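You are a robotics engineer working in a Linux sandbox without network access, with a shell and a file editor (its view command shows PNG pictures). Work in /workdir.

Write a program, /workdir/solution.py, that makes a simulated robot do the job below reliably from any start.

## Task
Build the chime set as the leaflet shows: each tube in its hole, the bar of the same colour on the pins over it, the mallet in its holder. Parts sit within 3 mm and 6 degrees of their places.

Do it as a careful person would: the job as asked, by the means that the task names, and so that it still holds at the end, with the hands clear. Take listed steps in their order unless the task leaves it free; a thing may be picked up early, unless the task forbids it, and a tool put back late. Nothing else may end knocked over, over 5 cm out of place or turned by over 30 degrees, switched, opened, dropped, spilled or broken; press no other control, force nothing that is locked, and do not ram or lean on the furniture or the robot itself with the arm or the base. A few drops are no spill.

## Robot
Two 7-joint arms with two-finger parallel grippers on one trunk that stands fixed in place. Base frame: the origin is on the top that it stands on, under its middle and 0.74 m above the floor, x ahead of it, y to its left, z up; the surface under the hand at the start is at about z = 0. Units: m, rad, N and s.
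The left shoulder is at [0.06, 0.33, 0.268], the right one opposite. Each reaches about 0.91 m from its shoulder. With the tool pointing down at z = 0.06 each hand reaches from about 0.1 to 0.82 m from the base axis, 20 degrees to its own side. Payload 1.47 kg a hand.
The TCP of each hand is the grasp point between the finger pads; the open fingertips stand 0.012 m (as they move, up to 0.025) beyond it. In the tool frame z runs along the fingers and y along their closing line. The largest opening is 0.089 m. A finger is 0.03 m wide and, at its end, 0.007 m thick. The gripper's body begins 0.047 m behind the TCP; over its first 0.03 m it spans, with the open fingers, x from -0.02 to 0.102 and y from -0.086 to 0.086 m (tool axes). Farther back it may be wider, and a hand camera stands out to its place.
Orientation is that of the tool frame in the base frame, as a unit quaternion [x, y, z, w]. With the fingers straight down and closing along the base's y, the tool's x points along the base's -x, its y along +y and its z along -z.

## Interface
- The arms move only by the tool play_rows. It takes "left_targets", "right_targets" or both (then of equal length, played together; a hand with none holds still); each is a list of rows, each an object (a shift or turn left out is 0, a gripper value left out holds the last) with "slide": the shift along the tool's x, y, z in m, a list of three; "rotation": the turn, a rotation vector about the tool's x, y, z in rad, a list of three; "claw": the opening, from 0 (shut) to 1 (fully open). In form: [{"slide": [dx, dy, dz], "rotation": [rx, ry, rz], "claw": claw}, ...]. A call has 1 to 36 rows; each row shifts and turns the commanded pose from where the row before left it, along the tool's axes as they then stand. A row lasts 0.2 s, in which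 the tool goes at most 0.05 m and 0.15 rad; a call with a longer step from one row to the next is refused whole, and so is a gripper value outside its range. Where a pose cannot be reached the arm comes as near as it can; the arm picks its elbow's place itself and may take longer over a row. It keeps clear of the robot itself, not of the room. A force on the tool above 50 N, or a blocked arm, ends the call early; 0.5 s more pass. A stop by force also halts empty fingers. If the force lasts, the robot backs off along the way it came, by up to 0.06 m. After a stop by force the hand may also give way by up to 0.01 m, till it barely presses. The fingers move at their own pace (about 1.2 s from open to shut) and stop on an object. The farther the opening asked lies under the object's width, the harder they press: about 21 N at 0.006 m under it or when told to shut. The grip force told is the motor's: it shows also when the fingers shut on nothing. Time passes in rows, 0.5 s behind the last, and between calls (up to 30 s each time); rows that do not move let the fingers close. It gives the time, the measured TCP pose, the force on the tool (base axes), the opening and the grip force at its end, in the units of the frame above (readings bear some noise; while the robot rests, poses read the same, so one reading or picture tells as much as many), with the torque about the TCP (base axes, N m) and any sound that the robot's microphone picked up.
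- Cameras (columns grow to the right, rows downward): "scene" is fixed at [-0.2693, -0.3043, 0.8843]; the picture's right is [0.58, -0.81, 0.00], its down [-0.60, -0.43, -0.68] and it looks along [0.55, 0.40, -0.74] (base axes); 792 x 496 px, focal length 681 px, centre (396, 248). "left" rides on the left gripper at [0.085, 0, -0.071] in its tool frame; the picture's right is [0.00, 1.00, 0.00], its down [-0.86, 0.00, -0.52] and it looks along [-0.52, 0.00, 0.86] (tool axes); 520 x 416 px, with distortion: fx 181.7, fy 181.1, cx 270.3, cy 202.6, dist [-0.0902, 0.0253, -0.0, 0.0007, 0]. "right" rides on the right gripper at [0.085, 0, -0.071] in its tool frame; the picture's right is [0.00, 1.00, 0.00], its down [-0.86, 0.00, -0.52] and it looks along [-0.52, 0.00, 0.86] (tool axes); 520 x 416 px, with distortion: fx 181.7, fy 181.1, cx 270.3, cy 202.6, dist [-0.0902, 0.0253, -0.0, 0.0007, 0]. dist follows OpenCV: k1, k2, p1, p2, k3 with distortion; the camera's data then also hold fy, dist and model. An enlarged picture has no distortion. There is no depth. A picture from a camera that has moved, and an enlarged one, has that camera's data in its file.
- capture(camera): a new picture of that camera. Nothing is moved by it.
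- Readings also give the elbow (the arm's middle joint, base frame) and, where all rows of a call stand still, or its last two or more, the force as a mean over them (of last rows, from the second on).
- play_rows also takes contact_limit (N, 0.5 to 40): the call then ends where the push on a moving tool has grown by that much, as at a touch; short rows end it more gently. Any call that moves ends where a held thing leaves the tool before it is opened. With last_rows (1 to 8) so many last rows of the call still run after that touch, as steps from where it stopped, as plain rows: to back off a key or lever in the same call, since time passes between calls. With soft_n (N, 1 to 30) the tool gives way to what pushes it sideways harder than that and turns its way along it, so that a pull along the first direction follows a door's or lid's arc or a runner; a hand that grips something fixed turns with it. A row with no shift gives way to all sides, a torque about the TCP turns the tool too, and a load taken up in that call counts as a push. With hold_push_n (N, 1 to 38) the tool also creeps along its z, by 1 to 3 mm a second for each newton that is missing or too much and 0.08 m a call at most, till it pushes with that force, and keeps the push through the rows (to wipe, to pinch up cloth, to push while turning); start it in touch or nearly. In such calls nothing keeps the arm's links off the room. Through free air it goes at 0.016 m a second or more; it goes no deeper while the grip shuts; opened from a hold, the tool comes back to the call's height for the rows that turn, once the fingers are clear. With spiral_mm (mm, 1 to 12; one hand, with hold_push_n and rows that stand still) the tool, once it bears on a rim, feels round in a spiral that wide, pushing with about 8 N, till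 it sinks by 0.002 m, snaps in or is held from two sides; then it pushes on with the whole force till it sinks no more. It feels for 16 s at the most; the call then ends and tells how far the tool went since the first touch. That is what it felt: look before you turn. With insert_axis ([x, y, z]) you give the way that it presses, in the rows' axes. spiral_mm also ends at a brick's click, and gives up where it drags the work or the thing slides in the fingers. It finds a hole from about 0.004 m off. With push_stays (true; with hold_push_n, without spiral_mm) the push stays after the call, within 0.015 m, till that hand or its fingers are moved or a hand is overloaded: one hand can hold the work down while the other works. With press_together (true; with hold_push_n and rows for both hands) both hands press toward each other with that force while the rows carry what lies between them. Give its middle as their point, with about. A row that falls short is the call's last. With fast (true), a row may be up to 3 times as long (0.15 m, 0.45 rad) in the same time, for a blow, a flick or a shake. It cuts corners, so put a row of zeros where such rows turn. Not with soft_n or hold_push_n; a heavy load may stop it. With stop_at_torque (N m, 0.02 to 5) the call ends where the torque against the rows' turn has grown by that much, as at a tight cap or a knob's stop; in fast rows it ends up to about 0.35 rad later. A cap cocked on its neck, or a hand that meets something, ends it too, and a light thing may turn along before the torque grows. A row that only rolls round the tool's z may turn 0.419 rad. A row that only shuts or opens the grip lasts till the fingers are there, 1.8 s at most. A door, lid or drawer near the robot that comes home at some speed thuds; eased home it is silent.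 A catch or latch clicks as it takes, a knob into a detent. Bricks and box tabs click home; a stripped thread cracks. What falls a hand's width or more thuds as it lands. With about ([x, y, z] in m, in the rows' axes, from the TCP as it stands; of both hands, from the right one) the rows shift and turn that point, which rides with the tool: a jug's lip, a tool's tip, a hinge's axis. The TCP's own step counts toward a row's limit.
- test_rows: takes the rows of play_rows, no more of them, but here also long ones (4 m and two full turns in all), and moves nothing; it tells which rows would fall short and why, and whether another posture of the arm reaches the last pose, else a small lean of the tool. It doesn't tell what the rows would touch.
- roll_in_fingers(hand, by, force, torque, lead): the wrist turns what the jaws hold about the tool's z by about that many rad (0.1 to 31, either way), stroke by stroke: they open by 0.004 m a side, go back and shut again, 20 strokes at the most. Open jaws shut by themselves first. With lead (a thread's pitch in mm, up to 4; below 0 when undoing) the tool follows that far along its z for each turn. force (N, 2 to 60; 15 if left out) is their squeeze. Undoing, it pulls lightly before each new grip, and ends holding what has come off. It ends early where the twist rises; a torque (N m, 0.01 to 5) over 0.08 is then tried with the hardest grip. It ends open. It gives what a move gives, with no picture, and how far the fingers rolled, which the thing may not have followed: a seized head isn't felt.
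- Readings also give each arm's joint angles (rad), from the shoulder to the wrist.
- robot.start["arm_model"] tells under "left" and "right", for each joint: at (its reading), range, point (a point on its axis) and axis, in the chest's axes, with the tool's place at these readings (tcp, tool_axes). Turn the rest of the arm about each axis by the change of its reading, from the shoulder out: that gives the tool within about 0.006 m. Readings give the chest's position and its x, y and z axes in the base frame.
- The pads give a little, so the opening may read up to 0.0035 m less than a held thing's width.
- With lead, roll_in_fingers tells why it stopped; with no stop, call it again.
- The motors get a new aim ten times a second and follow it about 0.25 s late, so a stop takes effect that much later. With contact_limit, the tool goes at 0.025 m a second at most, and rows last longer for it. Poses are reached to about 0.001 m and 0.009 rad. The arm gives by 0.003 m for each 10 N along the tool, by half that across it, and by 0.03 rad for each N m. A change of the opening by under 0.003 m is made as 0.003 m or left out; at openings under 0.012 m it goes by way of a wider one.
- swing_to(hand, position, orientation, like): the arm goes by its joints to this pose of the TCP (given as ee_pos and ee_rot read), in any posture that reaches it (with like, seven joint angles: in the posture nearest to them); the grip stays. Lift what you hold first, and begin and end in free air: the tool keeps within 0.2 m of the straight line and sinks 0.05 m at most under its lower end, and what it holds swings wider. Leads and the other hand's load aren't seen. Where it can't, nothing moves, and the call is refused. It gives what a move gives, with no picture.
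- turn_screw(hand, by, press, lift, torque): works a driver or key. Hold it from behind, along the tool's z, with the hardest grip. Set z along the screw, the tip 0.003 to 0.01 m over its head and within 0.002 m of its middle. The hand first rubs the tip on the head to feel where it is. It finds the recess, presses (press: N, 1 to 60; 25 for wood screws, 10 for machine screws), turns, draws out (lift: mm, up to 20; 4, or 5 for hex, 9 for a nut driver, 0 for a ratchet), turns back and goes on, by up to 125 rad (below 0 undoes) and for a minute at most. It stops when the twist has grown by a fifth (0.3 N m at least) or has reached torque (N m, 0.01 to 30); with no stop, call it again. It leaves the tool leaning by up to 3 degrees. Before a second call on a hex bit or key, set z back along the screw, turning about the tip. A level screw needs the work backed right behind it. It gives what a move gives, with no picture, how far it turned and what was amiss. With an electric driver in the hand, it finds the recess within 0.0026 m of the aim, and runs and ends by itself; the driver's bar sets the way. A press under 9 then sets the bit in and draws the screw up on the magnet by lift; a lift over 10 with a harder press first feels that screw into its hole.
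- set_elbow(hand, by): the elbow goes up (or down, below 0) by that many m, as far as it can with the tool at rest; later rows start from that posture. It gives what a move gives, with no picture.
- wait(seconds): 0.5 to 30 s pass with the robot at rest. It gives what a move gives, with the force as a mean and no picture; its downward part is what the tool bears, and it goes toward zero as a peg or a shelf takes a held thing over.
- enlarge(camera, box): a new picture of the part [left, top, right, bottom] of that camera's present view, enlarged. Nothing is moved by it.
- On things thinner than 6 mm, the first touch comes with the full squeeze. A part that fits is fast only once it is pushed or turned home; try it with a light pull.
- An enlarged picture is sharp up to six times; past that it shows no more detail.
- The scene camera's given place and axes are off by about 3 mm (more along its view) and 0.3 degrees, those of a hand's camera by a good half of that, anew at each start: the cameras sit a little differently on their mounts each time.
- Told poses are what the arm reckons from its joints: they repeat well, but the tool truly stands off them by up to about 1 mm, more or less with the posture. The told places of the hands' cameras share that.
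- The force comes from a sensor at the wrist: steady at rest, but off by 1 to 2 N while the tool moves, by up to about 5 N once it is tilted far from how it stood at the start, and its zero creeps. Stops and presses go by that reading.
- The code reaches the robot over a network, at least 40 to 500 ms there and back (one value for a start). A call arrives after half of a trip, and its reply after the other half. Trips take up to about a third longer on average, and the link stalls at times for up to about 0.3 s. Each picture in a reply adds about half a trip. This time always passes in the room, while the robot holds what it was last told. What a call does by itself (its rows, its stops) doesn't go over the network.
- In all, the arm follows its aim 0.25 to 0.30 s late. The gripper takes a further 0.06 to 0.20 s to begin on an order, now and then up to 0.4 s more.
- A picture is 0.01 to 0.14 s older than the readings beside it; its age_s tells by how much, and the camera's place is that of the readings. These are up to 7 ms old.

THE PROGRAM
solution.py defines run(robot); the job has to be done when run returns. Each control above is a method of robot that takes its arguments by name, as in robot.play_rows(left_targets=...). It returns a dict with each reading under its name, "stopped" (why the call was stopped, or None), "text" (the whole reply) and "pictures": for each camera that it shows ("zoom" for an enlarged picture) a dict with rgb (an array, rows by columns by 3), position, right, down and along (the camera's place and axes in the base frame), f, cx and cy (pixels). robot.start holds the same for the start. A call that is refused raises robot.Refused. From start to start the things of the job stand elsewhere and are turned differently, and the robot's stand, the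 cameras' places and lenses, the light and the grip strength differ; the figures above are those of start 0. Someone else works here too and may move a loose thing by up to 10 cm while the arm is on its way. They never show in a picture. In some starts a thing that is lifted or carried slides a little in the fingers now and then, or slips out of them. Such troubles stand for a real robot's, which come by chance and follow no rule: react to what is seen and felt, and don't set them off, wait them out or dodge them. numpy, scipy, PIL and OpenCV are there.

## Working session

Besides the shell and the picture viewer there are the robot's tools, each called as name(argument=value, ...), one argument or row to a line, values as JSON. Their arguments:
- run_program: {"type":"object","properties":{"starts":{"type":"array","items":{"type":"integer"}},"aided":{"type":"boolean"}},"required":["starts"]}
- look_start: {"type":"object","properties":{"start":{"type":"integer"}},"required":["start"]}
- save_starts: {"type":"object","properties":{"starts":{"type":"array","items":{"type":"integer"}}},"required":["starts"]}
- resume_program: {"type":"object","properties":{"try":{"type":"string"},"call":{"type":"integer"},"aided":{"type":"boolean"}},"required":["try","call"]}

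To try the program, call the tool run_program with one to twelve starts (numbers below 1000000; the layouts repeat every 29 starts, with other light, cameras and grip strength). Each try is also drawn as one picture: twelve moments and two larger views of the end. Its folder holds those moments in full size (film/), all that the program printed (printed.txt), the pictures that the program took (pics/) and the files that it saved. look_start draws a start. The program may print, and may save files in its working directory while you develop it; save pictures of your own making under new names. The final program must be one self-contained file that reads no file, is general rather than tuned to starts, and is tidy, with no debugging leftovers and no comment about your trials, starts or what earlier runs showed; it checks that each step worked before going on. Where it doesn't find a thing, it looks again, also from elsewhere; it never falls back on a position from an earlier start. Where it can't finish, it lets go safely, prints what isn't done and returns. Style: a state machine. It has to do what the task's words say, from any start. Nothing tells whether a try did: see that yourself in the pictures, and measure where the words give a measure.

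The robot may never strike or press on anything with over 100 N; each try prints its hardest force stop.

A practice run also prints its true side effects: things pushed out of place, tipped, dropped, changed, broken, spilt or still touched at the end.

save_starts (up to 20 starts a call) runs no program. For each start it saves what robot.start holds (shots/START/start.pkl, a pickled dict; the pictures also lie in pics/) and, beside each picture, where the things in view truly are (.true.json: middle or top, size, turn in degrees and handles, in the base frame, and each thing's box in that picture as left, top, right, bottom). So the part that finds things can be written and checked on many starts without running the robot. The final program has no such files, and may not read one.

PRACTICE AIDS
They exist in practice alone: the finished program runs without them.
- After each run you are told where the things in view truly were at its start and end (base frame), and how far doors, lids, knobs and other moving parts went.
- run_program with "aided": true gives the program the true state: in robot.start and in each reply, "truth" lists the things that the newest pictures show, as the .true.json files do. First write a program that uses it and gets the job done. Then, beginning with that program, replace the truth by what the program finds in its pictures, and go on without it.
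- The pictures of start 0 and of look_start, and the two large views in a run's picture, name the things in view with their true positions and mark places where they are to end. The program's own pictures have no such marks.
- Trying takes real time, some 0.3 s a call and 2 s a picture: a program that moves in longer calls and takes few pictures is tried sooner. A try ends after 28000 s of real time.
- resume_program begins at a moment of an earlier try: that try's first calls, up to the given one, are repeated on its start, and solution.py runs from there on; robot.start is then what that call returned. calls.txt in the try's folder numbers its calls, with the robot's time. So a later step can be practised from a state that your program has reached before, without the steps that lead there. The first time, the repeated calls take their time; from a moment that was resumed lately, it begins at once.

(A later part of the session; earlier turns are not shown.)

View /workdir/view/m1.png

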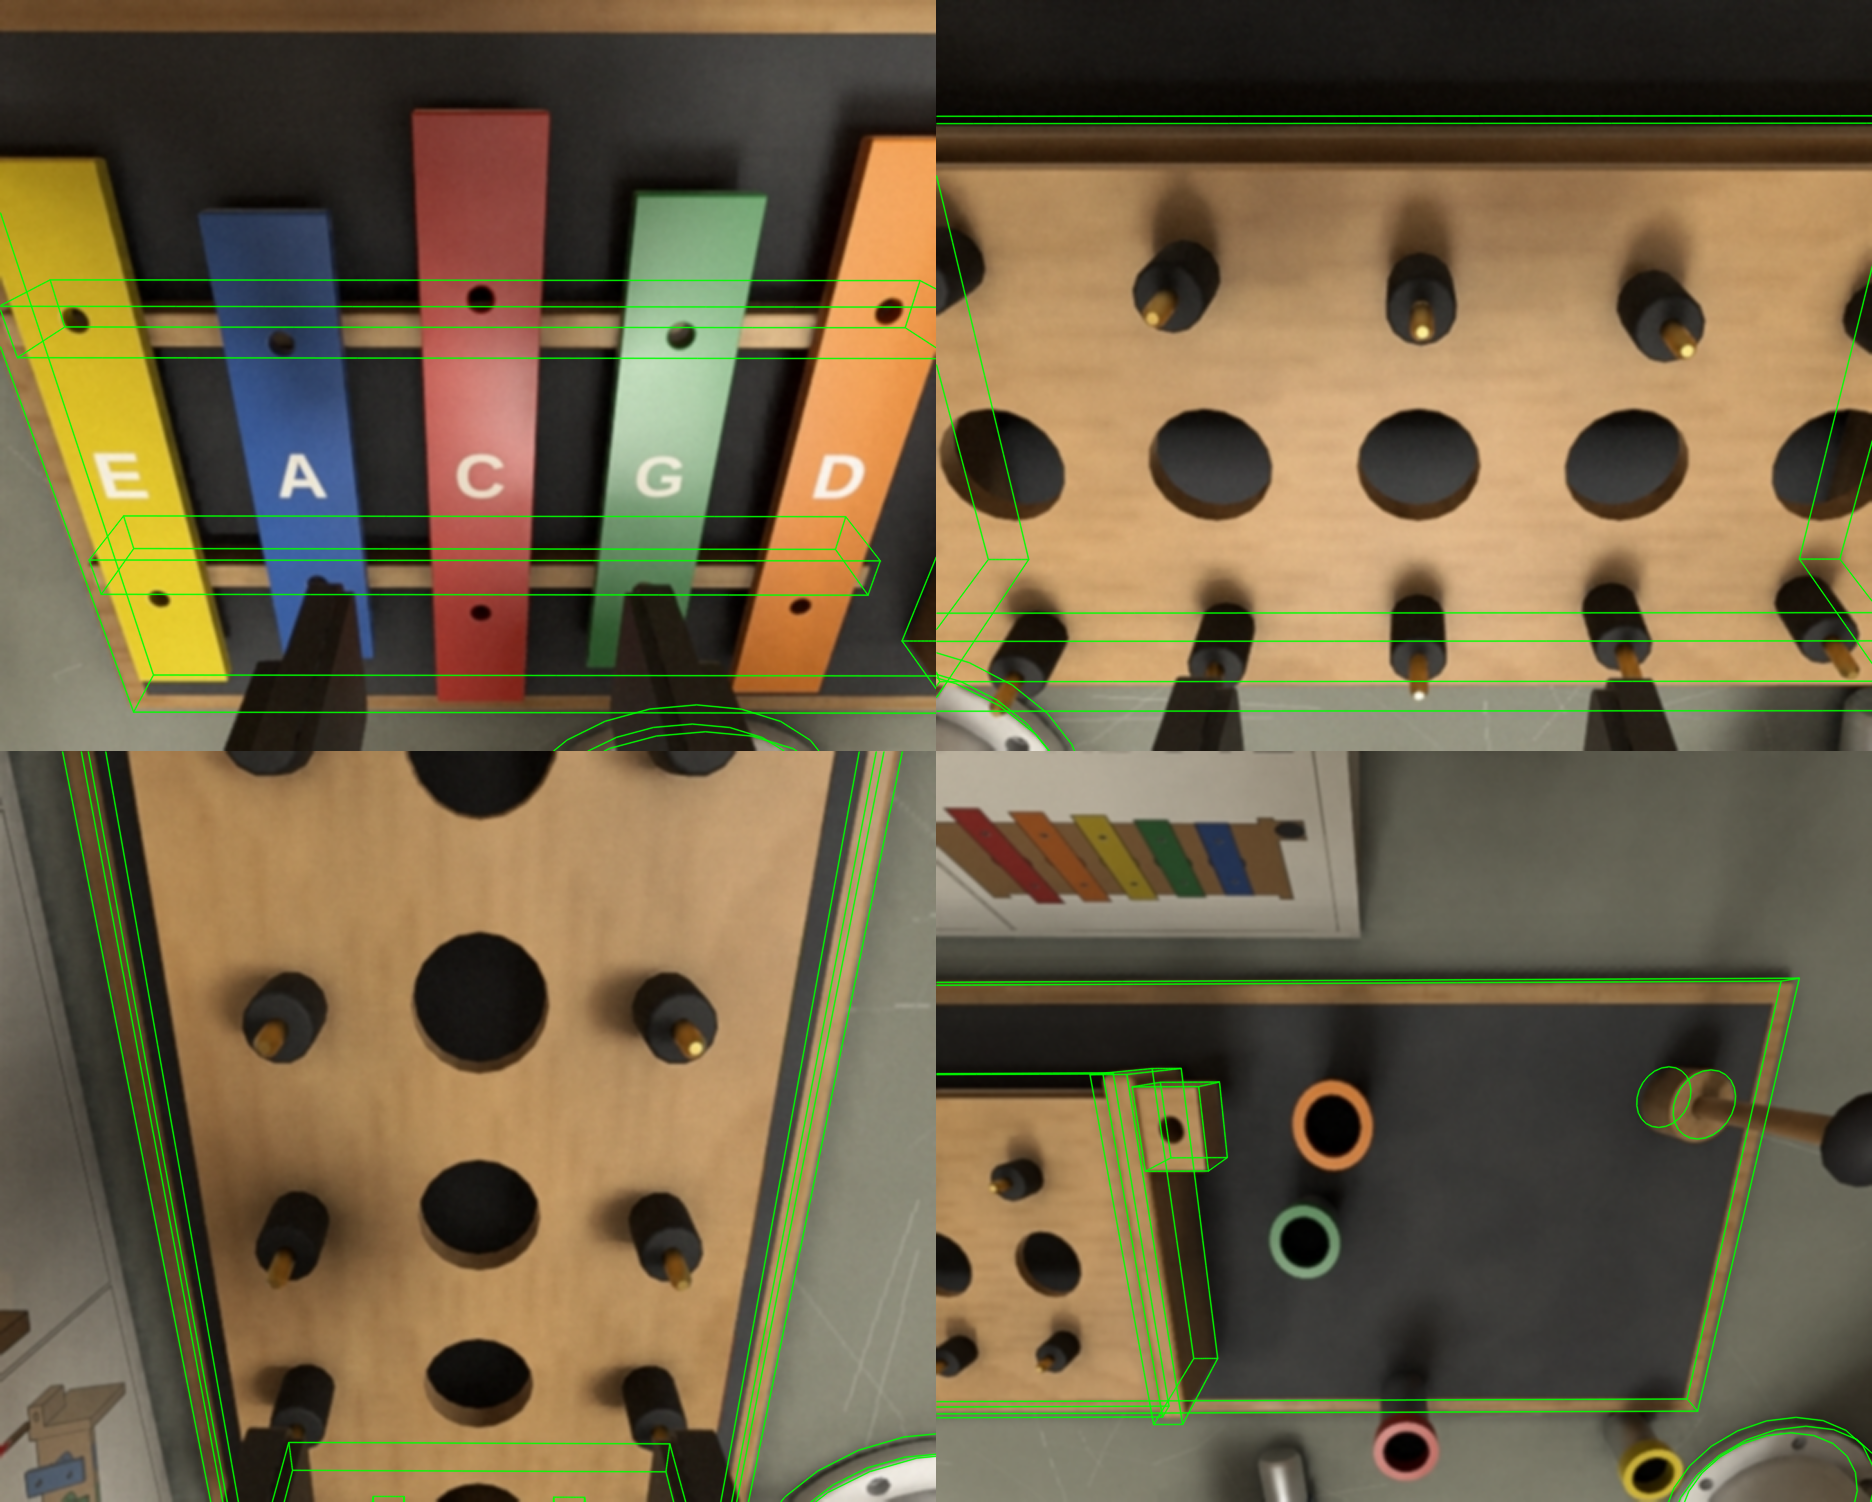

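View /workdir/view/m2.png

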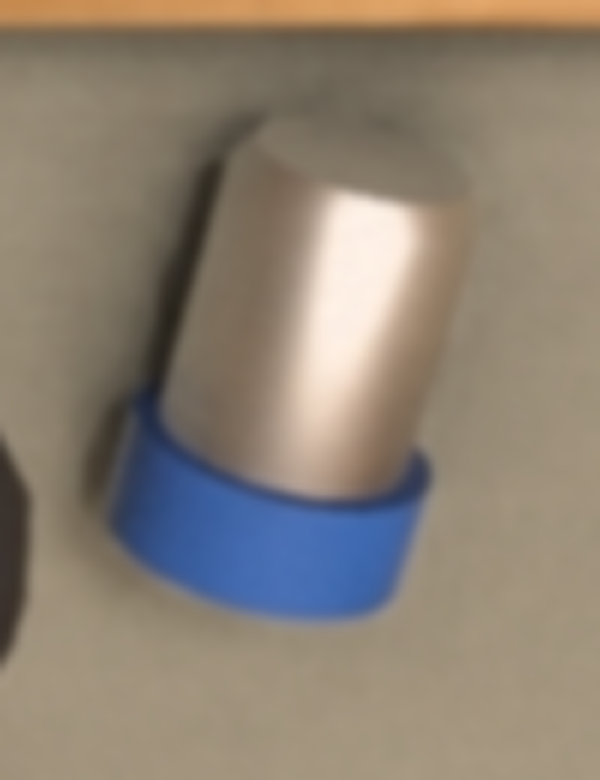

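```bash
cd /workdir && ls -la . src dev && wc -l src/* && cat src/a_geometry.py
```

```text
.:
total 72
drwxr-xr-x  9 agent agent  4096 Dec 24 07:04 .
drwxr-xr-x 22 root  root   4096 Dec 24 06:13 ..
drwxr-xr-x  2 agent agent  4096 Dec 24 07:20 dev
drwxr-xr-x  2 agent agent  4096 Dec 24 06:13 pics
drwxr-xr-x  9 agent agent  4096 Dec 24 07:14 runs
drwxr-xr-x 31 agent agent  4096 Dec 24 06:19 shots
-rw-r--r--  1 agent agent 34046 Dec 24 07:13 solution.py
drwxr-xr-x  2 agent agent  4096 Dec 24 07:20 src
drwxr-xr-x  3 agent agent  4096 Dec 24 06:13 start0
drwxr-xr-x  2 agent agent  4096 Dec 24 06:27 view

dev:
total 76
drwxr-xr-x 2 agent agent 4096 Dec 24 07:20 .
drwxr-xr-x 9 agent agent 4096 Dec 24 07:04 ..
-rw-r--r-- 1 agent agent 1804 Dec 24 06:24 base.py
-rw-r--r-- 1 agent agent 2577 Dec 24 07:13 collect1.py
-rw-r--r-- 1 agent agent 1675 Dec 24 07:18 g1.py
-rw-r--r-- 1 agent agent 3516 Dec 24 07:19 g2.py
-rw-r--r-- 1 agent agent  530 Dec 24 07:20 g3.py
-rw-r--r-- 1 agent agent 1761 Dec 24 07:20 lib.py
-rw-r--r-- 1 agent agent  624 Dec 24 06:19 mont.py
-rw-r--r-- 1 agent agent 2958 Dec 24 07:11 p1.py
-rw-r--r-- 1 agent agent  761 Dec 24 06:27 t1.py
-rw-r--r-- 1 agent agent 3305 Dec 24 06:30 t2.py
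-rw-r--r-- 1 agent agent 3160 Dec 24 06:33 t3.py
-rw-r--r-- 1 agent agent 1614 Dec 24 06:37 t4.py
-rw-r--r-- 1 agent agent 2097 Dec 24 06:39 t5.py
-rw-r--r-- 1 agent agent  420 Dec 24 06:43 t6.py
-rw-r--r-- 1 agent agent 1100 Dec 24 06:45 truth.py
-rw-r--r-- 1 agent agent  935 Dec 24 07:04 v1.py
-rw-r--r-- 1 agent agent 1592 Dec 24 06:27 vis0.py

src:
total 60
drwxr-xr-x 2 agent agent  4096 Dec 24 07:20 .
drwxr-xr-x 9 agent agent  4096 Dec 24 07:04 ..
-rw-r--r-- 1 agent agent  7418 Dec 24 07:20 a_geometry.py
-rw-r--r-- 1 agent agent  9672 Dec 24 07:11 b_things.py
-rw-r--r-- 1 agent agent  6571 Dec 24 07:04 c_vision.py
-rw-r--r-- 1 agent agent  7837 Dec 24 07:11 d_arm.py
-rw-r--r-- 1 agent agent 13398 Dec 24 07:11 e_planner.py
  202 src/a_geometry.py
  210 src/b_things.py
  123 src/c_vision.py
  148 src/d_arm.py
  254 src/e_planner.py
  937 total
"""Builds the chime set: tubes into their holes, bars onto the pins, mallet into its holder.

Lengths are in millimetres and angles in radians; poses are 4x4 matrices in the base frame.
Things are found by fitting their outlines to the pictures of the hand cameras. Moves are
checked against a model of the room and by the robot's own row test before they are played.
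"""
import functools
import itertools
from collections import namedtuple

import cv2
import numpy as np
from scipy.spatial.transform import Rotation

# ---------------------------------------------------------------- the kit

Note = namedtuple("Note", "colour hue hue_spread tube_length bar_length pin_span hole_y")
NOTES = (
    Note("red", 3, 14, 75, 158, 43.7, 90),
    Note("orange", 27, 11, 66, 149, 41.25, 45),
    Note("yellow", 51, 14, 58, 141, 38.9, 0),
    Note("green", 130, 45, 48, 129, 35.7, -45),
    Note("blue", 222, 30, 42, 122, 33.7, -90),
)
WOOD_HUE = (32, 16)
BOARD_TOP, RACK_TOP, DECK_TOP = 12, 22, 86.5
HOLE_RADIUS, POST_RADIUS, POST_HEIGHT, PIN_TOP = 13.12, 6.3, 17.2, 29.5
HOLDER, HOLDER_RADIUS, HOLDER_DEPTH = np.array([50.0, -149, 4]), 4.7, 34
COLLAR_RADIUS, COLLAR_HEIGHT, BORE_RADIUS, TUBE_RADIUS, CHAMFER = 15.17, 12, 11.05, 12.5, 3.3
BAR_WIDTH, BAR_HEIGHT, BAR_HOLE_RADIUS = 26, 5, 2.75
BALL_RADIUS, SHAFT_RADIUS, SHAFT_LENGTH = 11.75, 3.95, 165

# ---------------------------------------------------------------- geometry

X, Y, Z = np.eye(3)
DOWN = np.diag([-1.0, 1.0, -1.0])


def unit(v):
    return v / np.maximum(np.linalg.norm(v, axis=-1, keepdims=True), 1e-9)


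def turn(vector):
    return cv2.Rodrigues(np.array(vector, float))[0]


def turn_vector(matrix):
    sine = (matrix - matrix.T)[(2, 0, 1), (1, 2, 0)] / 2
    if np.trace(matrix) < -0.9:
        return cv2.Rodrigues(matrix)[0].ravel()
    return unit(sine) * np.arctan2(np.linalg.norm(sine), (np.trace(matrix) - 1) / 2)


def turn_between(a, b):
    """The least turn that takes direction a to direction b."""
    normal = np.cross(a, b)
    return turn(unit(normal) * np.arctan2(np.linalg.norm(normal), a @ b))


def wrap(angle):
    return (angle + np.pi) % (2 * np.pi) - np.pi


def heading(angle):
    return np.array([np.cos(angle), np.sin(angle), 0.0])


def pose(position, rotation=np.eye(3)):
    matrix = np.eye(4)
    matrix[:3, :3], matrix[:3, 3] = rotation, position
    return matrix


def shifted(matrix, shift):
    return pose(matrix[:3, 3] + shift, matrix[:3, :3])


def inverse(matrix):
    return pose(-matrix[:3, 3] @ matrix[:3, :3], matrix[:3, :3].T)


def apply(matrix, points):
    return np.asarray(points, float) @ matrix[:3, :3].T + matrix[:3, 3]


def distance(a, b):
    return np.linalg.norm(a[:3, 3] - b[:3, 3])


def tool_pose(position, yaw=0.0, pitch=0.0, roll=0.0):
    """With no turn the fingers point down, close along y, and the camera is on the robot's side."""
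    return pose(position, turn(yaw * Z) @ turn(pitch * Y) @ turn(roll * X) @ DOWN)


def tool_angles(tool):
    r = tool[:3, :3] @ DOWN
    return np.array([np.arctan2(r[1, 0], r[0, 0]), -np.arcsin(r[2, 0]), np.arctan2(r[2, 1], r[2, 2])])


def lean(tool):
    return np.arccos(np.clip(-tool[2, 2], -1, 1))


def between(waypoints, step, angle):
    """Poses along straight legs through the waypoints, at most step and angle apart."""
    path = [waypoints[0]]
    for a, b in zip(waypoints, waypoints[1:]):
        shift, spin = b[:3, 3] - a[:3, 3], turn_vector(b[:3, :3] @ a[:3, :3].T)
        count = int(np.ceil(max(np.linalg.norm(shift) / step, np.linalg.norm(spin) / angle) - 1e-3))
        path += [pose(a[:3, 3] + shift * k / count, turn(spin * k / count) @ a[:3, :3]) for k in range(1, count + 1)]
    return path


def grid(step, reach_x, reach_y, reach_z=0):
    """Points in a box about the origin."""
    axes = [np.arange(-(r // step), r // step + 1) * step for r in (reach_x, reach_y, reach_z)]
    return np.stack(np.meshgrid(*axes, indexing="ij"), -1).reshape(-1, 3).astype(float)


Solid = namedtuple("Solid", "pose half round")


def box(x, y, z):
    """A box, given by its three ranges."""
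    ranges = np.sort(np.array([x, y, z], float))
    return Solid(pose(ranges.mean(1)), np.diff(ranges)[:, 0] / 2, False)


def cylinder(x, y, radius, z):
    return box((x - radius, x + radius), (y - radius, y + radius), z)._replace(round=True)


def rod(start, end, radius):
    start, end = np.array(start, float), np.array(end, float)
    half = np.array([radius, radius, np.linalg.norm(end - start) / 2])
    return Solid(pose((start + end) / 2, turn_between(Z, unit(end - start))), half, True)


def placed(matrix, solids, grow=0):
    return [Solid(matrix @ s.pose, s.half + grow, s.round) for s in solids]


def balls(solids, least=3.5):
    """Balls (x, y, z, radius) that fill the solids."""
    rows = []
    for solid in solids:
        radius = max(solid.half[0] if solid.round else solid.half.min(), least)
        spans = np.maximum(solid.half - radius, 0)
        axes = [np.linspace(-s, s, int(np.ceil(1.5 * s / radius)) + 1) for s in spans]
        rows += [[*apply(solid.pose, point), radius] for point in itertools.product(*axes)]
    return np.array(rows).reshape(-1, 4)


def carried(spheres, path):
    """Balls that ride on the tool, at each pose of a path."""
    path = np.array(path)
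    centres = spheres[:, :3] @ path[:, :3, :3].transpose(0, 2, 1) + path[:, None, :3, 3]
    return np.dstack([centres, np.tile(spheres[:, 3], (len(path), 1))])


def clearance(spheres, solids, horizon=30):
    """The least gap between each ball and the solids, up to the horizon."""
    flat = spheres.reshape(-1, 4)
    gaps = np.full(len(flat), float(horizon))
    low = (flat[:, :3] - flat[:, 3:]).min(0) - horizon
    high = (flat[:, :3] + flat[:, 3:]).max(0) + horizon
    for solid in solids:
        centre, rotation = solid.pose[:3, 3], solid.pose[:3, :3]
        extent = np.abs(rotation) @ solid.half
        if (centre + extent < low).any() or (centre - extent > high).any():
            continue
        x, y, z = np.abs(rotation.T @ (flat[:, :3] - centre).T)
        if solid.round:
            x = y = np.hypot(x, y) - solid.half[0]
            across = np.maximum(x, 0)
        else:
            x, y = x - solid.half[0], y - solid.half[1]
            across = np.hypot(np.maximum(x, 0), np.maximum(y, 0))
        z = z - solid.half[2]
        depth = np.minimum(np.maximum(np.maximum(x, y), z), 0)
        gaps = np.minimum(gaps, np.hypot(across, np.maximum(z, 0)) + depth - flat[:, 3])
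    return gaps.reshape(spheres.shape[:-1])


def hidden(eye, points, solids):
    """Which points have a solid between them and the eye."""
    covered = np.zeros(len(points), bool)
    for solid in solids:
        half, rotation = solid.half - 0.4, solid.pose[:3, :3]
        origin = (eye - solid.pose[:3, 3]) @ rotation
        rays = (points - eye) @ rotation + 1e-9
        a, b = (-half - origin) / rays, (half - origin) / rays
        enter, leave = np.minimum(a, b).max(1), np.maximum(a, b).min(1)
        if solid.round:
            square = (rays[:, :2] ** 2).sum(1)
            middle = -(rays[:, :2] @ origin[:2]) / square
            chord = np.sqrt(np.maximum(middle ** 2 - (origin[:2] @ origin[:2] - half[0] ** 2) / square, 0))
            enter, leave = np.maximum(enter, middle - chord), np.minimum(leave, middle + chord)
        covered |= (enter < leave) & (enter < 1) & (enter > 0)
    return covered
```

```bash
cd /workdir && cat src/b_things.py src/c_vision.py
```

```text
# ---------------------------------------------------------------- things and their outlines

# An edge point is a row: place, tangent, outward direction, and what tells inside from outside.
ANY, DARK, BRIGHT, TINT = range(4)


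def arc(centre, radius, start, end, count, kind, outward=0):
    angles = start + (np.arange(count) + 0.5) / count * (end - start)
    radial = np.stack([np.cos(angles), np.sin(angles), np.zeros(count)], 1)
    tangent = radial[:, [1, 0, 2]] * (-1, 1, 0)
    return np.column_stack([centre + radius * radial, tangent, radial + outward * Z, np.full(count, kind)])


def circle(centre, radius, count, kind):
    return arc(np.array(centre, float), radius, 0, 2 * np.pi, count, kind)


def line(start, end, outward, count, kind):
    start, end = np.array(start, float), np.array(end, float)
    points = start + np.outer((np.arange(count) + 0.5) / count, end - start)
    return np.column_stack([points, np.tile([*unit(end - start), *outward, kind], (count, 1))])


def cylinder_outline(x, y, radius, low, high, eye, count, kind):
    """The silhouette of a cylinder along z: the two sides, the high end and the low end."""
    facing = np.arctan2(eye[1] - y, eye[0] - x)
    spread = np.arccos(radius / max(np.hypot(eye[0] - x, eye[1] - y), radius))
    edges = []
    for side in (1, -1):
        outward = heading(facing + side * spread)
        foot = np.array([x, y, 0]) + radius * outward
        steps = int(np.clip(count * (high - low) / (3 * radius), 2, 1.5 * count))
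        edges.append(line(foot + low * Z, foot + high * Z, outward, steps, kind)[:steps if spread else 0])
    for z, sense in ((high, 1), (low, -1)):
        end = facing + (2 * np.pi - spread if sense * (eye[2] - z) > 0 else -spread)
        steps = int(count * abs(end - facing - spread) / np.pi)
        edges.append(arc(np.array([x, y, z]), radius, facing + spread, end, steps, kind, sense))
    return edges


def ball_outline(centre, radius, eye, count, kind):
    sight = eye - centre
    share = radius / np.linalg.norm(sight)
    edges = circle(share * radius * Z, radius * np.sqrt(1 - share ** 2), count, kind)
    return moved_edges(pose(centre, turn_between(Z, unit(sight))), edges)


def box_outline(half_x, half_y, height, eye, spacing, kind):
    """The silhouette of a flat box whose top is at z = 0."""
    edges = []
    for outward, along, reach, span in ((X, Y, half_x, half_y), (Y, X, half_y, half_x)):
        for normal in (outward, -outward):
            middle = normal * reach - Z * (height if eye @ normal > reach else 0)
            count = max(int(2 * span / spacing), 6)
            edges.append(line(middle - along * (span - 2), middle + along * (span - 2), normal, count, kind))
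    return edges


def moved_edges(matrix, edges):
    rotation = matrix[:3, :3].T
    return np.column_stack([apply(matrix, edges[:, :3]), edges[:, 3:6] @ rotation,
                            edges[:, 6:9] @ rotation, edges[:, 9]])


class Thing:
    """Something with a body of solids and an outline, both in its own axes."""
    hue = WOOD_HUE
    body = ()
    pose = None

    def solids(self, grow=0):
        return [] if self.pose is None else placed(self.pose, self.body, grow)


class Frame(Thing):
    """Origin: the middle hole, on the deck."""
    name = "frame"

    def __init__(self):
        self.posts = [(side * note.pin_span, note.hole_y) for note in NOTES for side in (1, -1)]
        self.body = [box((-68, 68), (-126, 126), (-12, 0)),
                     box((-68, 68), (124, 137), (-75, 8)), box((-68, 68), (-137, -124), (-75, 8)),
                     box((36, 64), (-161, -137), (-36, HOLDER[2]))]
        for x, y in self.posts:
            self.body += [cylinder(x, y, POST_RADIUS, (0, POST_HEIGHT)), cylinder(x, y, 2.4, (0, PIN_TOP))]

    def outline(self, eye):
        edges = [circle((0, note.hole_y, 0), HOLE_RADIUS, 20, DARK) for note in NOTES]
        for x, y in self.posts:
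            edges += cylinder_outline(x, y, POST_RADIUS, 0, POST_HEIGHT, eye, 5, DARK)
        return edges + [circle(HOLDER, HOLDER_RADIUS, 20, DARK)]


class Leaflet(Thing):
    """A folded card. Origin: the middle of its front foot; it leans back toward +x."""
    name = "leaflet"
    ridge = np.array([71.0, 0, 297])
    face = pose(ridge / 2, turn_between(Z, unit(ridge)))
    body = [*placed(face, [box((0, 8), (-210, 210), (-153, 153))]), box((40, 110), (-210, 210), (0, 150)),
            box((68, 95), (-210, 210), (0, 297))]

    def outline(self, eye):
        left, right = 210 * Y, -210 * Y
        return [line(left, left + self.ridge, Y, 30, BRIGHT), line(right, right + self.ridge, -Y, 30, BRIGHT),
                line(left + self.ridge, right + self.ridge, unit(self.ridge), 30, BRIGHT),
                line(left, right, -unit(self.ridge), 30, BRIGHT)]


class Bench(Thing):
    """The work board with its rack and the mallet's stand, and the furniture round it.

    Origin: on the table, under the frame's middle hole.
    """
    name = "bench"
    leaflet = pose((116, -9, 0))
    stand, stand_top = np.array([55.0, -359, BOARD_TOP]), 52
    supports = [box((-900, 900), (-900, 900), (-100, 0)), box((-100, 100), (-404, 386), (-5, BOARD_TOP)),
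                box((-41, -29), (160, 376), (0, RACK_TOP)), box((29, 41), (160, 376), (0, RACK_TOP))]
    body = [cylinder(*stand[:2], 12.5, (0, stand_top)), box((229, 400), (-900, 900), (0, 900)),
            box((182, 240), (-487, -451), (115, 455)), box((-400, 400), (580, 900), (0, 900)),
            box((190, 240), (-625, -560), (0, 900))]

    def floor(self, point):
        """The height of the table or the board at a point."""
        x, y, _ = apply(inverse(self.pose), point)
        return BOARD_TOP if abs(x) < 100 and abs(y + 9) < 395 else 0


class Part(Thing):
    """A thing that goes onto the frame: foot first, down by travel from the mouth of its seat."""
    seat, foot, travel = np.eye(4), np.zeros(3), 0
    tries = 0


class Tube(Part):
    """Origin: the middle of the collar's top; z points from the foot to the collar."""

    def __init__(self, note):
        self.name, self.hue = note.colour + " tube", (note.hue, note.hue_spread)
        self.length = note.tube_length
        self.body = [cylinder(0, 0, COLLAR_RADIUS, (-COLLAR_HEIGHT, 0)),
                     cylinder(0, 0, TUBE_RADIUS, (-self.length, -COLLAR_HEIGHT))]
        self.seat = pose((0, note.hole_y, COLLAR_HEIGHT))
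        self.foot, self.travel = -self.length * Z, self.length - COLLAR_HEIGHT

    def lying(self, middle, direction):
        """The pose in which it lies on a surface at middle, with its collar toward the direction."""
        axis = unit(direction + Z * (COLLAR_RADIUS - TUBE_RADIUS) / self.travel)
        foot = middle - direction * self.length / 2 + TUBE_RADIUS * Z
        return pose(foot + axis * self.length, turn_between(Z, axis))

    def outline(self, eye):
        edges = cylinder_outline(0, 0, COLLAR_RADIUS, -COLLAR_HEIGHT, 0, eye, 20, TINT)
        side, other, _, foot = cylinder_outline(0, 0, TUBE_RADIUS, -self.length, -COLLAR_HEIGHT, eye, 12, ANY)
        edges += [side, other, foot]
        if unit(eye)[2] > 0.25:
            edges.append(circle((0, 0, 0), BORE_RADIUS, 28, DARK))
        return edges


class Bar(Part):
    """Origin: the middle of the top; x runs along the bar."""

    def __init__(self, note):
        self.name, self.hue = note.colour + " bar", (note.hue, note.hue_spread)
        self.length, self.pin_span = note.bar_length, note.pin_span
        self.body = [box((-self.length / 2, self.length / 2), (-BAR_WIDTH / 2, BAR_WIDTH / 2), (-BAR_HEIGHT, 0))]
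        self.seat = pose((0, note.hole_y, POST_HEIGHT + BAR_HEIGHT))
        self.foot, self.travel = -BAR_HEIGHT * Z, PIN_TOP - POST_HEIGHT

    def outline(self, eye):
        edges = box_outline(self.length / 2, BAR_WIDTH / 2, BAR_HEIGHT, eye, 5, TINT)
        return edges + [circle((side * self.pin_span, 0, 0), BAR_HOLE_RADIUS, 12, ANY) for side in (1, -1)]


class Mallet(Part):
    """Origin: the middle of the ball; z points from the shaft's foot to the ball."""
    name = "mallet"
    length = SHAFT_LENGTH
    body = [cylinder(0, 0, SHAFT_RADIUS, (-length, 0)),
            *[cylinder(0, 0, np.sqrt(BALL_RADIUS ** 2 - z ** 2), (-z, z)) for z in (2, 7, 11)]]
    seat = pose(HOLDER + Z * (length - HOLDER_DEPTH))
    foot, travel = -length * Z, HOLDER_DEPTH

    def outline(self, eye):
        side, other, _, foot = cylinder_outline(0, 0, SHAFT_RADIUS, -self.length, -BALL_RADIUS, eye, 16, ANY)
        return [ball_outline(np.zeros(3), BALL_RADIUS, eye, 32, DARK), side, other, foot]


def fingertip(gap):
    """How far the fingertips stand beyond the TCP at this opening."""
    return np.sqrt(55 ** 2 - (gap / 2 - 9) ** 2) - 29.7


def hand_body(gap):
    """The gripper in its tool frame: pads, finger backs, knuckles, housing and camera."""
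    tip, inner = fingertip(gap), gap / 2
    knuckle = np.array([0, 44 + 0.34 * gap, tip - 60 - 0.2 * gap])
    solids = [box((-22, 22), (-50, 50), (-47, -95)), box((-31, 31), (-55, 55), (-70, -135)),
              box((-40, 40), (-50, 50), (-100, -200)), box((72, 111), (-16, 16), (-61, -98)),
              rod((30, 0, -124), (84, 0, -86), 12)]
    for side in (1, -1):
        mirror = np.array([1, side, 1])
        solids += [box((-15, 15), (side * inner, side * (inner + 7)), (tip - 39, tip)),
                   box((-8, 8), (side * (inner + 4), side * (inner + 15)), (tip - 50, tip - 9)),
                   rod(mirror * (0, inner + 10, tip - 34), mirror * (knuckle + (0, 8, -8)), 13),
                   rod(mirror * (knuckle + (0, 2, 8)), mirror * (0, 30, -90), 14)]
    return solids


# ---------------------------------------------------------------- pictures

Match = namedtuple("Match", "pose quality seen")


class View:
    """A picture with its camera; bias is the camera's true place less its told one, in its own axes."""

    def __init__(self, picture, bias=np.zeros(3), blinds=()):
        self.axes = Rotation.from_matrix(np.array([picture[k] for k in ("right", "down", "along")]).T).as_matrix()
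        self.eye = 1000 * np.array(picture["position"]) + self.axes @ bias
        self.focal = np.array([picture["f"], picture.get("fy", picture["f"])])
        self.centre = np.array([picture["cx"], picture["cy"]]) - 0.5
        self.distortion = picture.get("dist", (0, 0))[:2]
        self.rgb = cv2.GaussianBlur(np.asarray(picture["rgb"], np.float32), (0, 0), 0.8)
        self.size = np.array(self.rgb.shape[1::-1])
        self.blinds = list(blinds)
        self.layers = {}

    def project(self, points):
        local = (points - self.eye) @ self.axes
        flat = np.clip(local[..., :2] / np.maximum(local[..., 2:], 1), -3, 3)
        square = (flat ** 2).sum(-1, keepdims=True)
        return flat * (1 + square * (self.distortion[0] + square * self.distortion[1])) * self.focal + self.centre

    def shows(self, points, border=3):
        pixels = self.project(points)
        return ((pixels > border) & (pixels < self.size - 1 - border)).all(-1)

    def sample(self, points, hue):
        """Red, green, blue and the strength of the hue at these points."""
        if hue not in self.layers:
            hsv = cv2.cvtColor(self.rgb, cv2.COLOR_RGB2HSV)
            off = ((hsv[..., 0] - hue[0] + 180) % 360 - 180) / hue[1]
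            tint = hsv[..., 1] * hsv[..., 2] / (hsv[..., 2] + 20) * np.exp(-off ** 2)
            self.layers[hue] = np.dstack([self.rgb, tint])
        pixels = self.project(points).astype(np.float32)
        return cv2.remap(self.layers[hue], pixels, None, cv2.INTER_LINEAR, borderMode=cv2.BORDER_REPLICATE)

    def edges(self, thing, at, others):
        """The thing's visible edge points at a pose, with their normals across the line of sight."""
        edges = moved_edges(at, np.vstack(thing.outline(apply(inverse(at), self.eye))))
        covered = hidden(self.eye, edges[:, :3], placed(at, thing.body) + self.blinds + others)
        edges = edges[~covered & self.shows(edges[:, :3])]
        normals = unit(np.cross(edges[:, 3:6], edges[:, :3] - self.eye))
        normals *= np.sign((normals * edges[:, 6:9]).sum(1, keepdims=True))
        return edges[:, :3], normals, edges[:, 9].astype(int)

    def pixel_size(self, points):
        return np.linalg.norm(points - self.eye, axis=-1) / self.focal[0]


def contrast(inside, outside, kinds):
    """The colour step across edges, and how well (-1 to 1) it is of the kind expected."""
    change = outside - inside
    step = np.sqrt((change[..., :3] ** 2).sum(-1))
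    level = (inside[..., :3] + outside[..., :3]).sum(-1) / 6 + 25
    lighter = change[..., :3].sum(-1) / level
    fits = np.choose(kinds[:, None], [step / level / 0.35, lighter / 0.7, -lighter / 0.7, -change[..., 3] / 0.17])
    return step, np.clip(fits, -1, 1)


def seek(view, thing, poses, shifts, probe, others=(), keep=3):
    """The poses, each moved by its best shift, at which the outline meets most contrast."""
    ranked = []
    for at in poses:
        points, normals, kinds = view.edges(thing, at, list(others))
        if len(points) < 12:
            continue
        across = (probe * normals)[:, None]
        points = points[:, None] + shifts
        _, fits = contrast(view.sample(points - across, thing.hue), view.sample(points + across, thing.hue), kinds)
        weights = np.where(kinds == ANY, 0.5, 1)
        scores = weights @ (fits * view.shows(points)) / (weights.sum() + 10)
        ranked.append((scores.max(), shifted(at, shifts[scores.argmax()])))
    return [at for _, at in sorted(ranked, key=lambda entry: -entry[0])[:keep]]


def find_edges(view, hue, points, normals, kinds, reach):
    """How far along its normal each edge point finds its edge, and how surely."""
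    pitch = np.maximum(reach / 10, 0.6 * view.pixel_size(points))
    steps = np.arange(-13, 14)
    profile = view.sample(points[:, None] + (normals * pitch[:, None])[:, None] * steps[:, None], hue)
    pairs = (profile[:, 1:] + profile[:, :-1]) / 2
    step, fits = contrast(pairs[:, :-3], pairs[:, 3:], kinds)
    before, peak, after = step[:, :-2], step[:, 1:-1], step[:, 2:]
    sure = np.where((peak >= before) & (peak > after) & (peak > 5), np.maximum(fits[:, 1:-1], 0), 0)
    offsets = (steps[3:-3] + 0.5 * (before - after) / np.minimum(before - 2 * peak + after, -1e-6)) * pitch[:, None]
    offsets = np.where(sure > 0, offsets, 0)
    width = np.maximum(reach, 3 * pitch)[:, None]
    best = (sure * peak ** 0.3 * np.exp(-(offsets / width) ** 2)).argmax(1)
    rows = np.arange(len(points))
    return offsets[rows, best], sure[rows, best]


def fit(view, thing, start, spread, reach, others=(), axes=np.eye(3)):
    """Draws the outline onto the picture's edges, from a pose that is right to about reach.

    spread tells how far the pose may stray from start: three shifts and three turns (degrees) in axes.
    """
    scale = np.kron(np.eye(2), axes.T) / np.r_[spread[:3], np.radians(spread[3:])][:, None]
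    prior = scale.T @ scale
    at = start
    for share in (1, 0.7, 0.5, 0.3, 0.2, 0.1, 0.1):
        points, normals, kinds = view.edges(thing, at, list(others))
        if len(points) < 12:
            return Match(start, 0.0, 0)
        offsets, sure = find_edges(view, thing.hue, points, normals, kinds, max(share * reach, 0.8))
        noise = 0.1 + 0.5 * view.pixel_size(points)
        slopes = np.hstack([normals, np.cross(points - at[:3, 3], normals)])
        stray = np.r_[at[:3, 3] - start[:3, 3], turn_vector(at[:3, :3] @ start[:3, :3].T)]
        change = np.zeros(6)
        for softness in (0.5, 0.25, 0.12, 0.06, 0.03):
            misses = (offsets - slopes @ change) / (noise + softness * share * reach)
            weights = sure / (1 + misses ** 2) ** 1.5 / (2 * noise) ** 2
            change = np.linalg.solve(slopes.T @ (weights[:, None] * slopes) + prior,
                                     slopes.T @ (weights * offsets) - prior @ stray)
        at = pose(at[:3, 3] + change[:3], turn(change[3:]) @ at[:3, :3])
    agree = np.minimum(2 * sure, 1) * (np.abs(offsets - slopes @ change) < 2.5 * noise)
    weights = np.where(kinds == ANY, 0.5, 1)
    return Match(at, weights @ agree / (weights.sum() + 3), len(points))
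```

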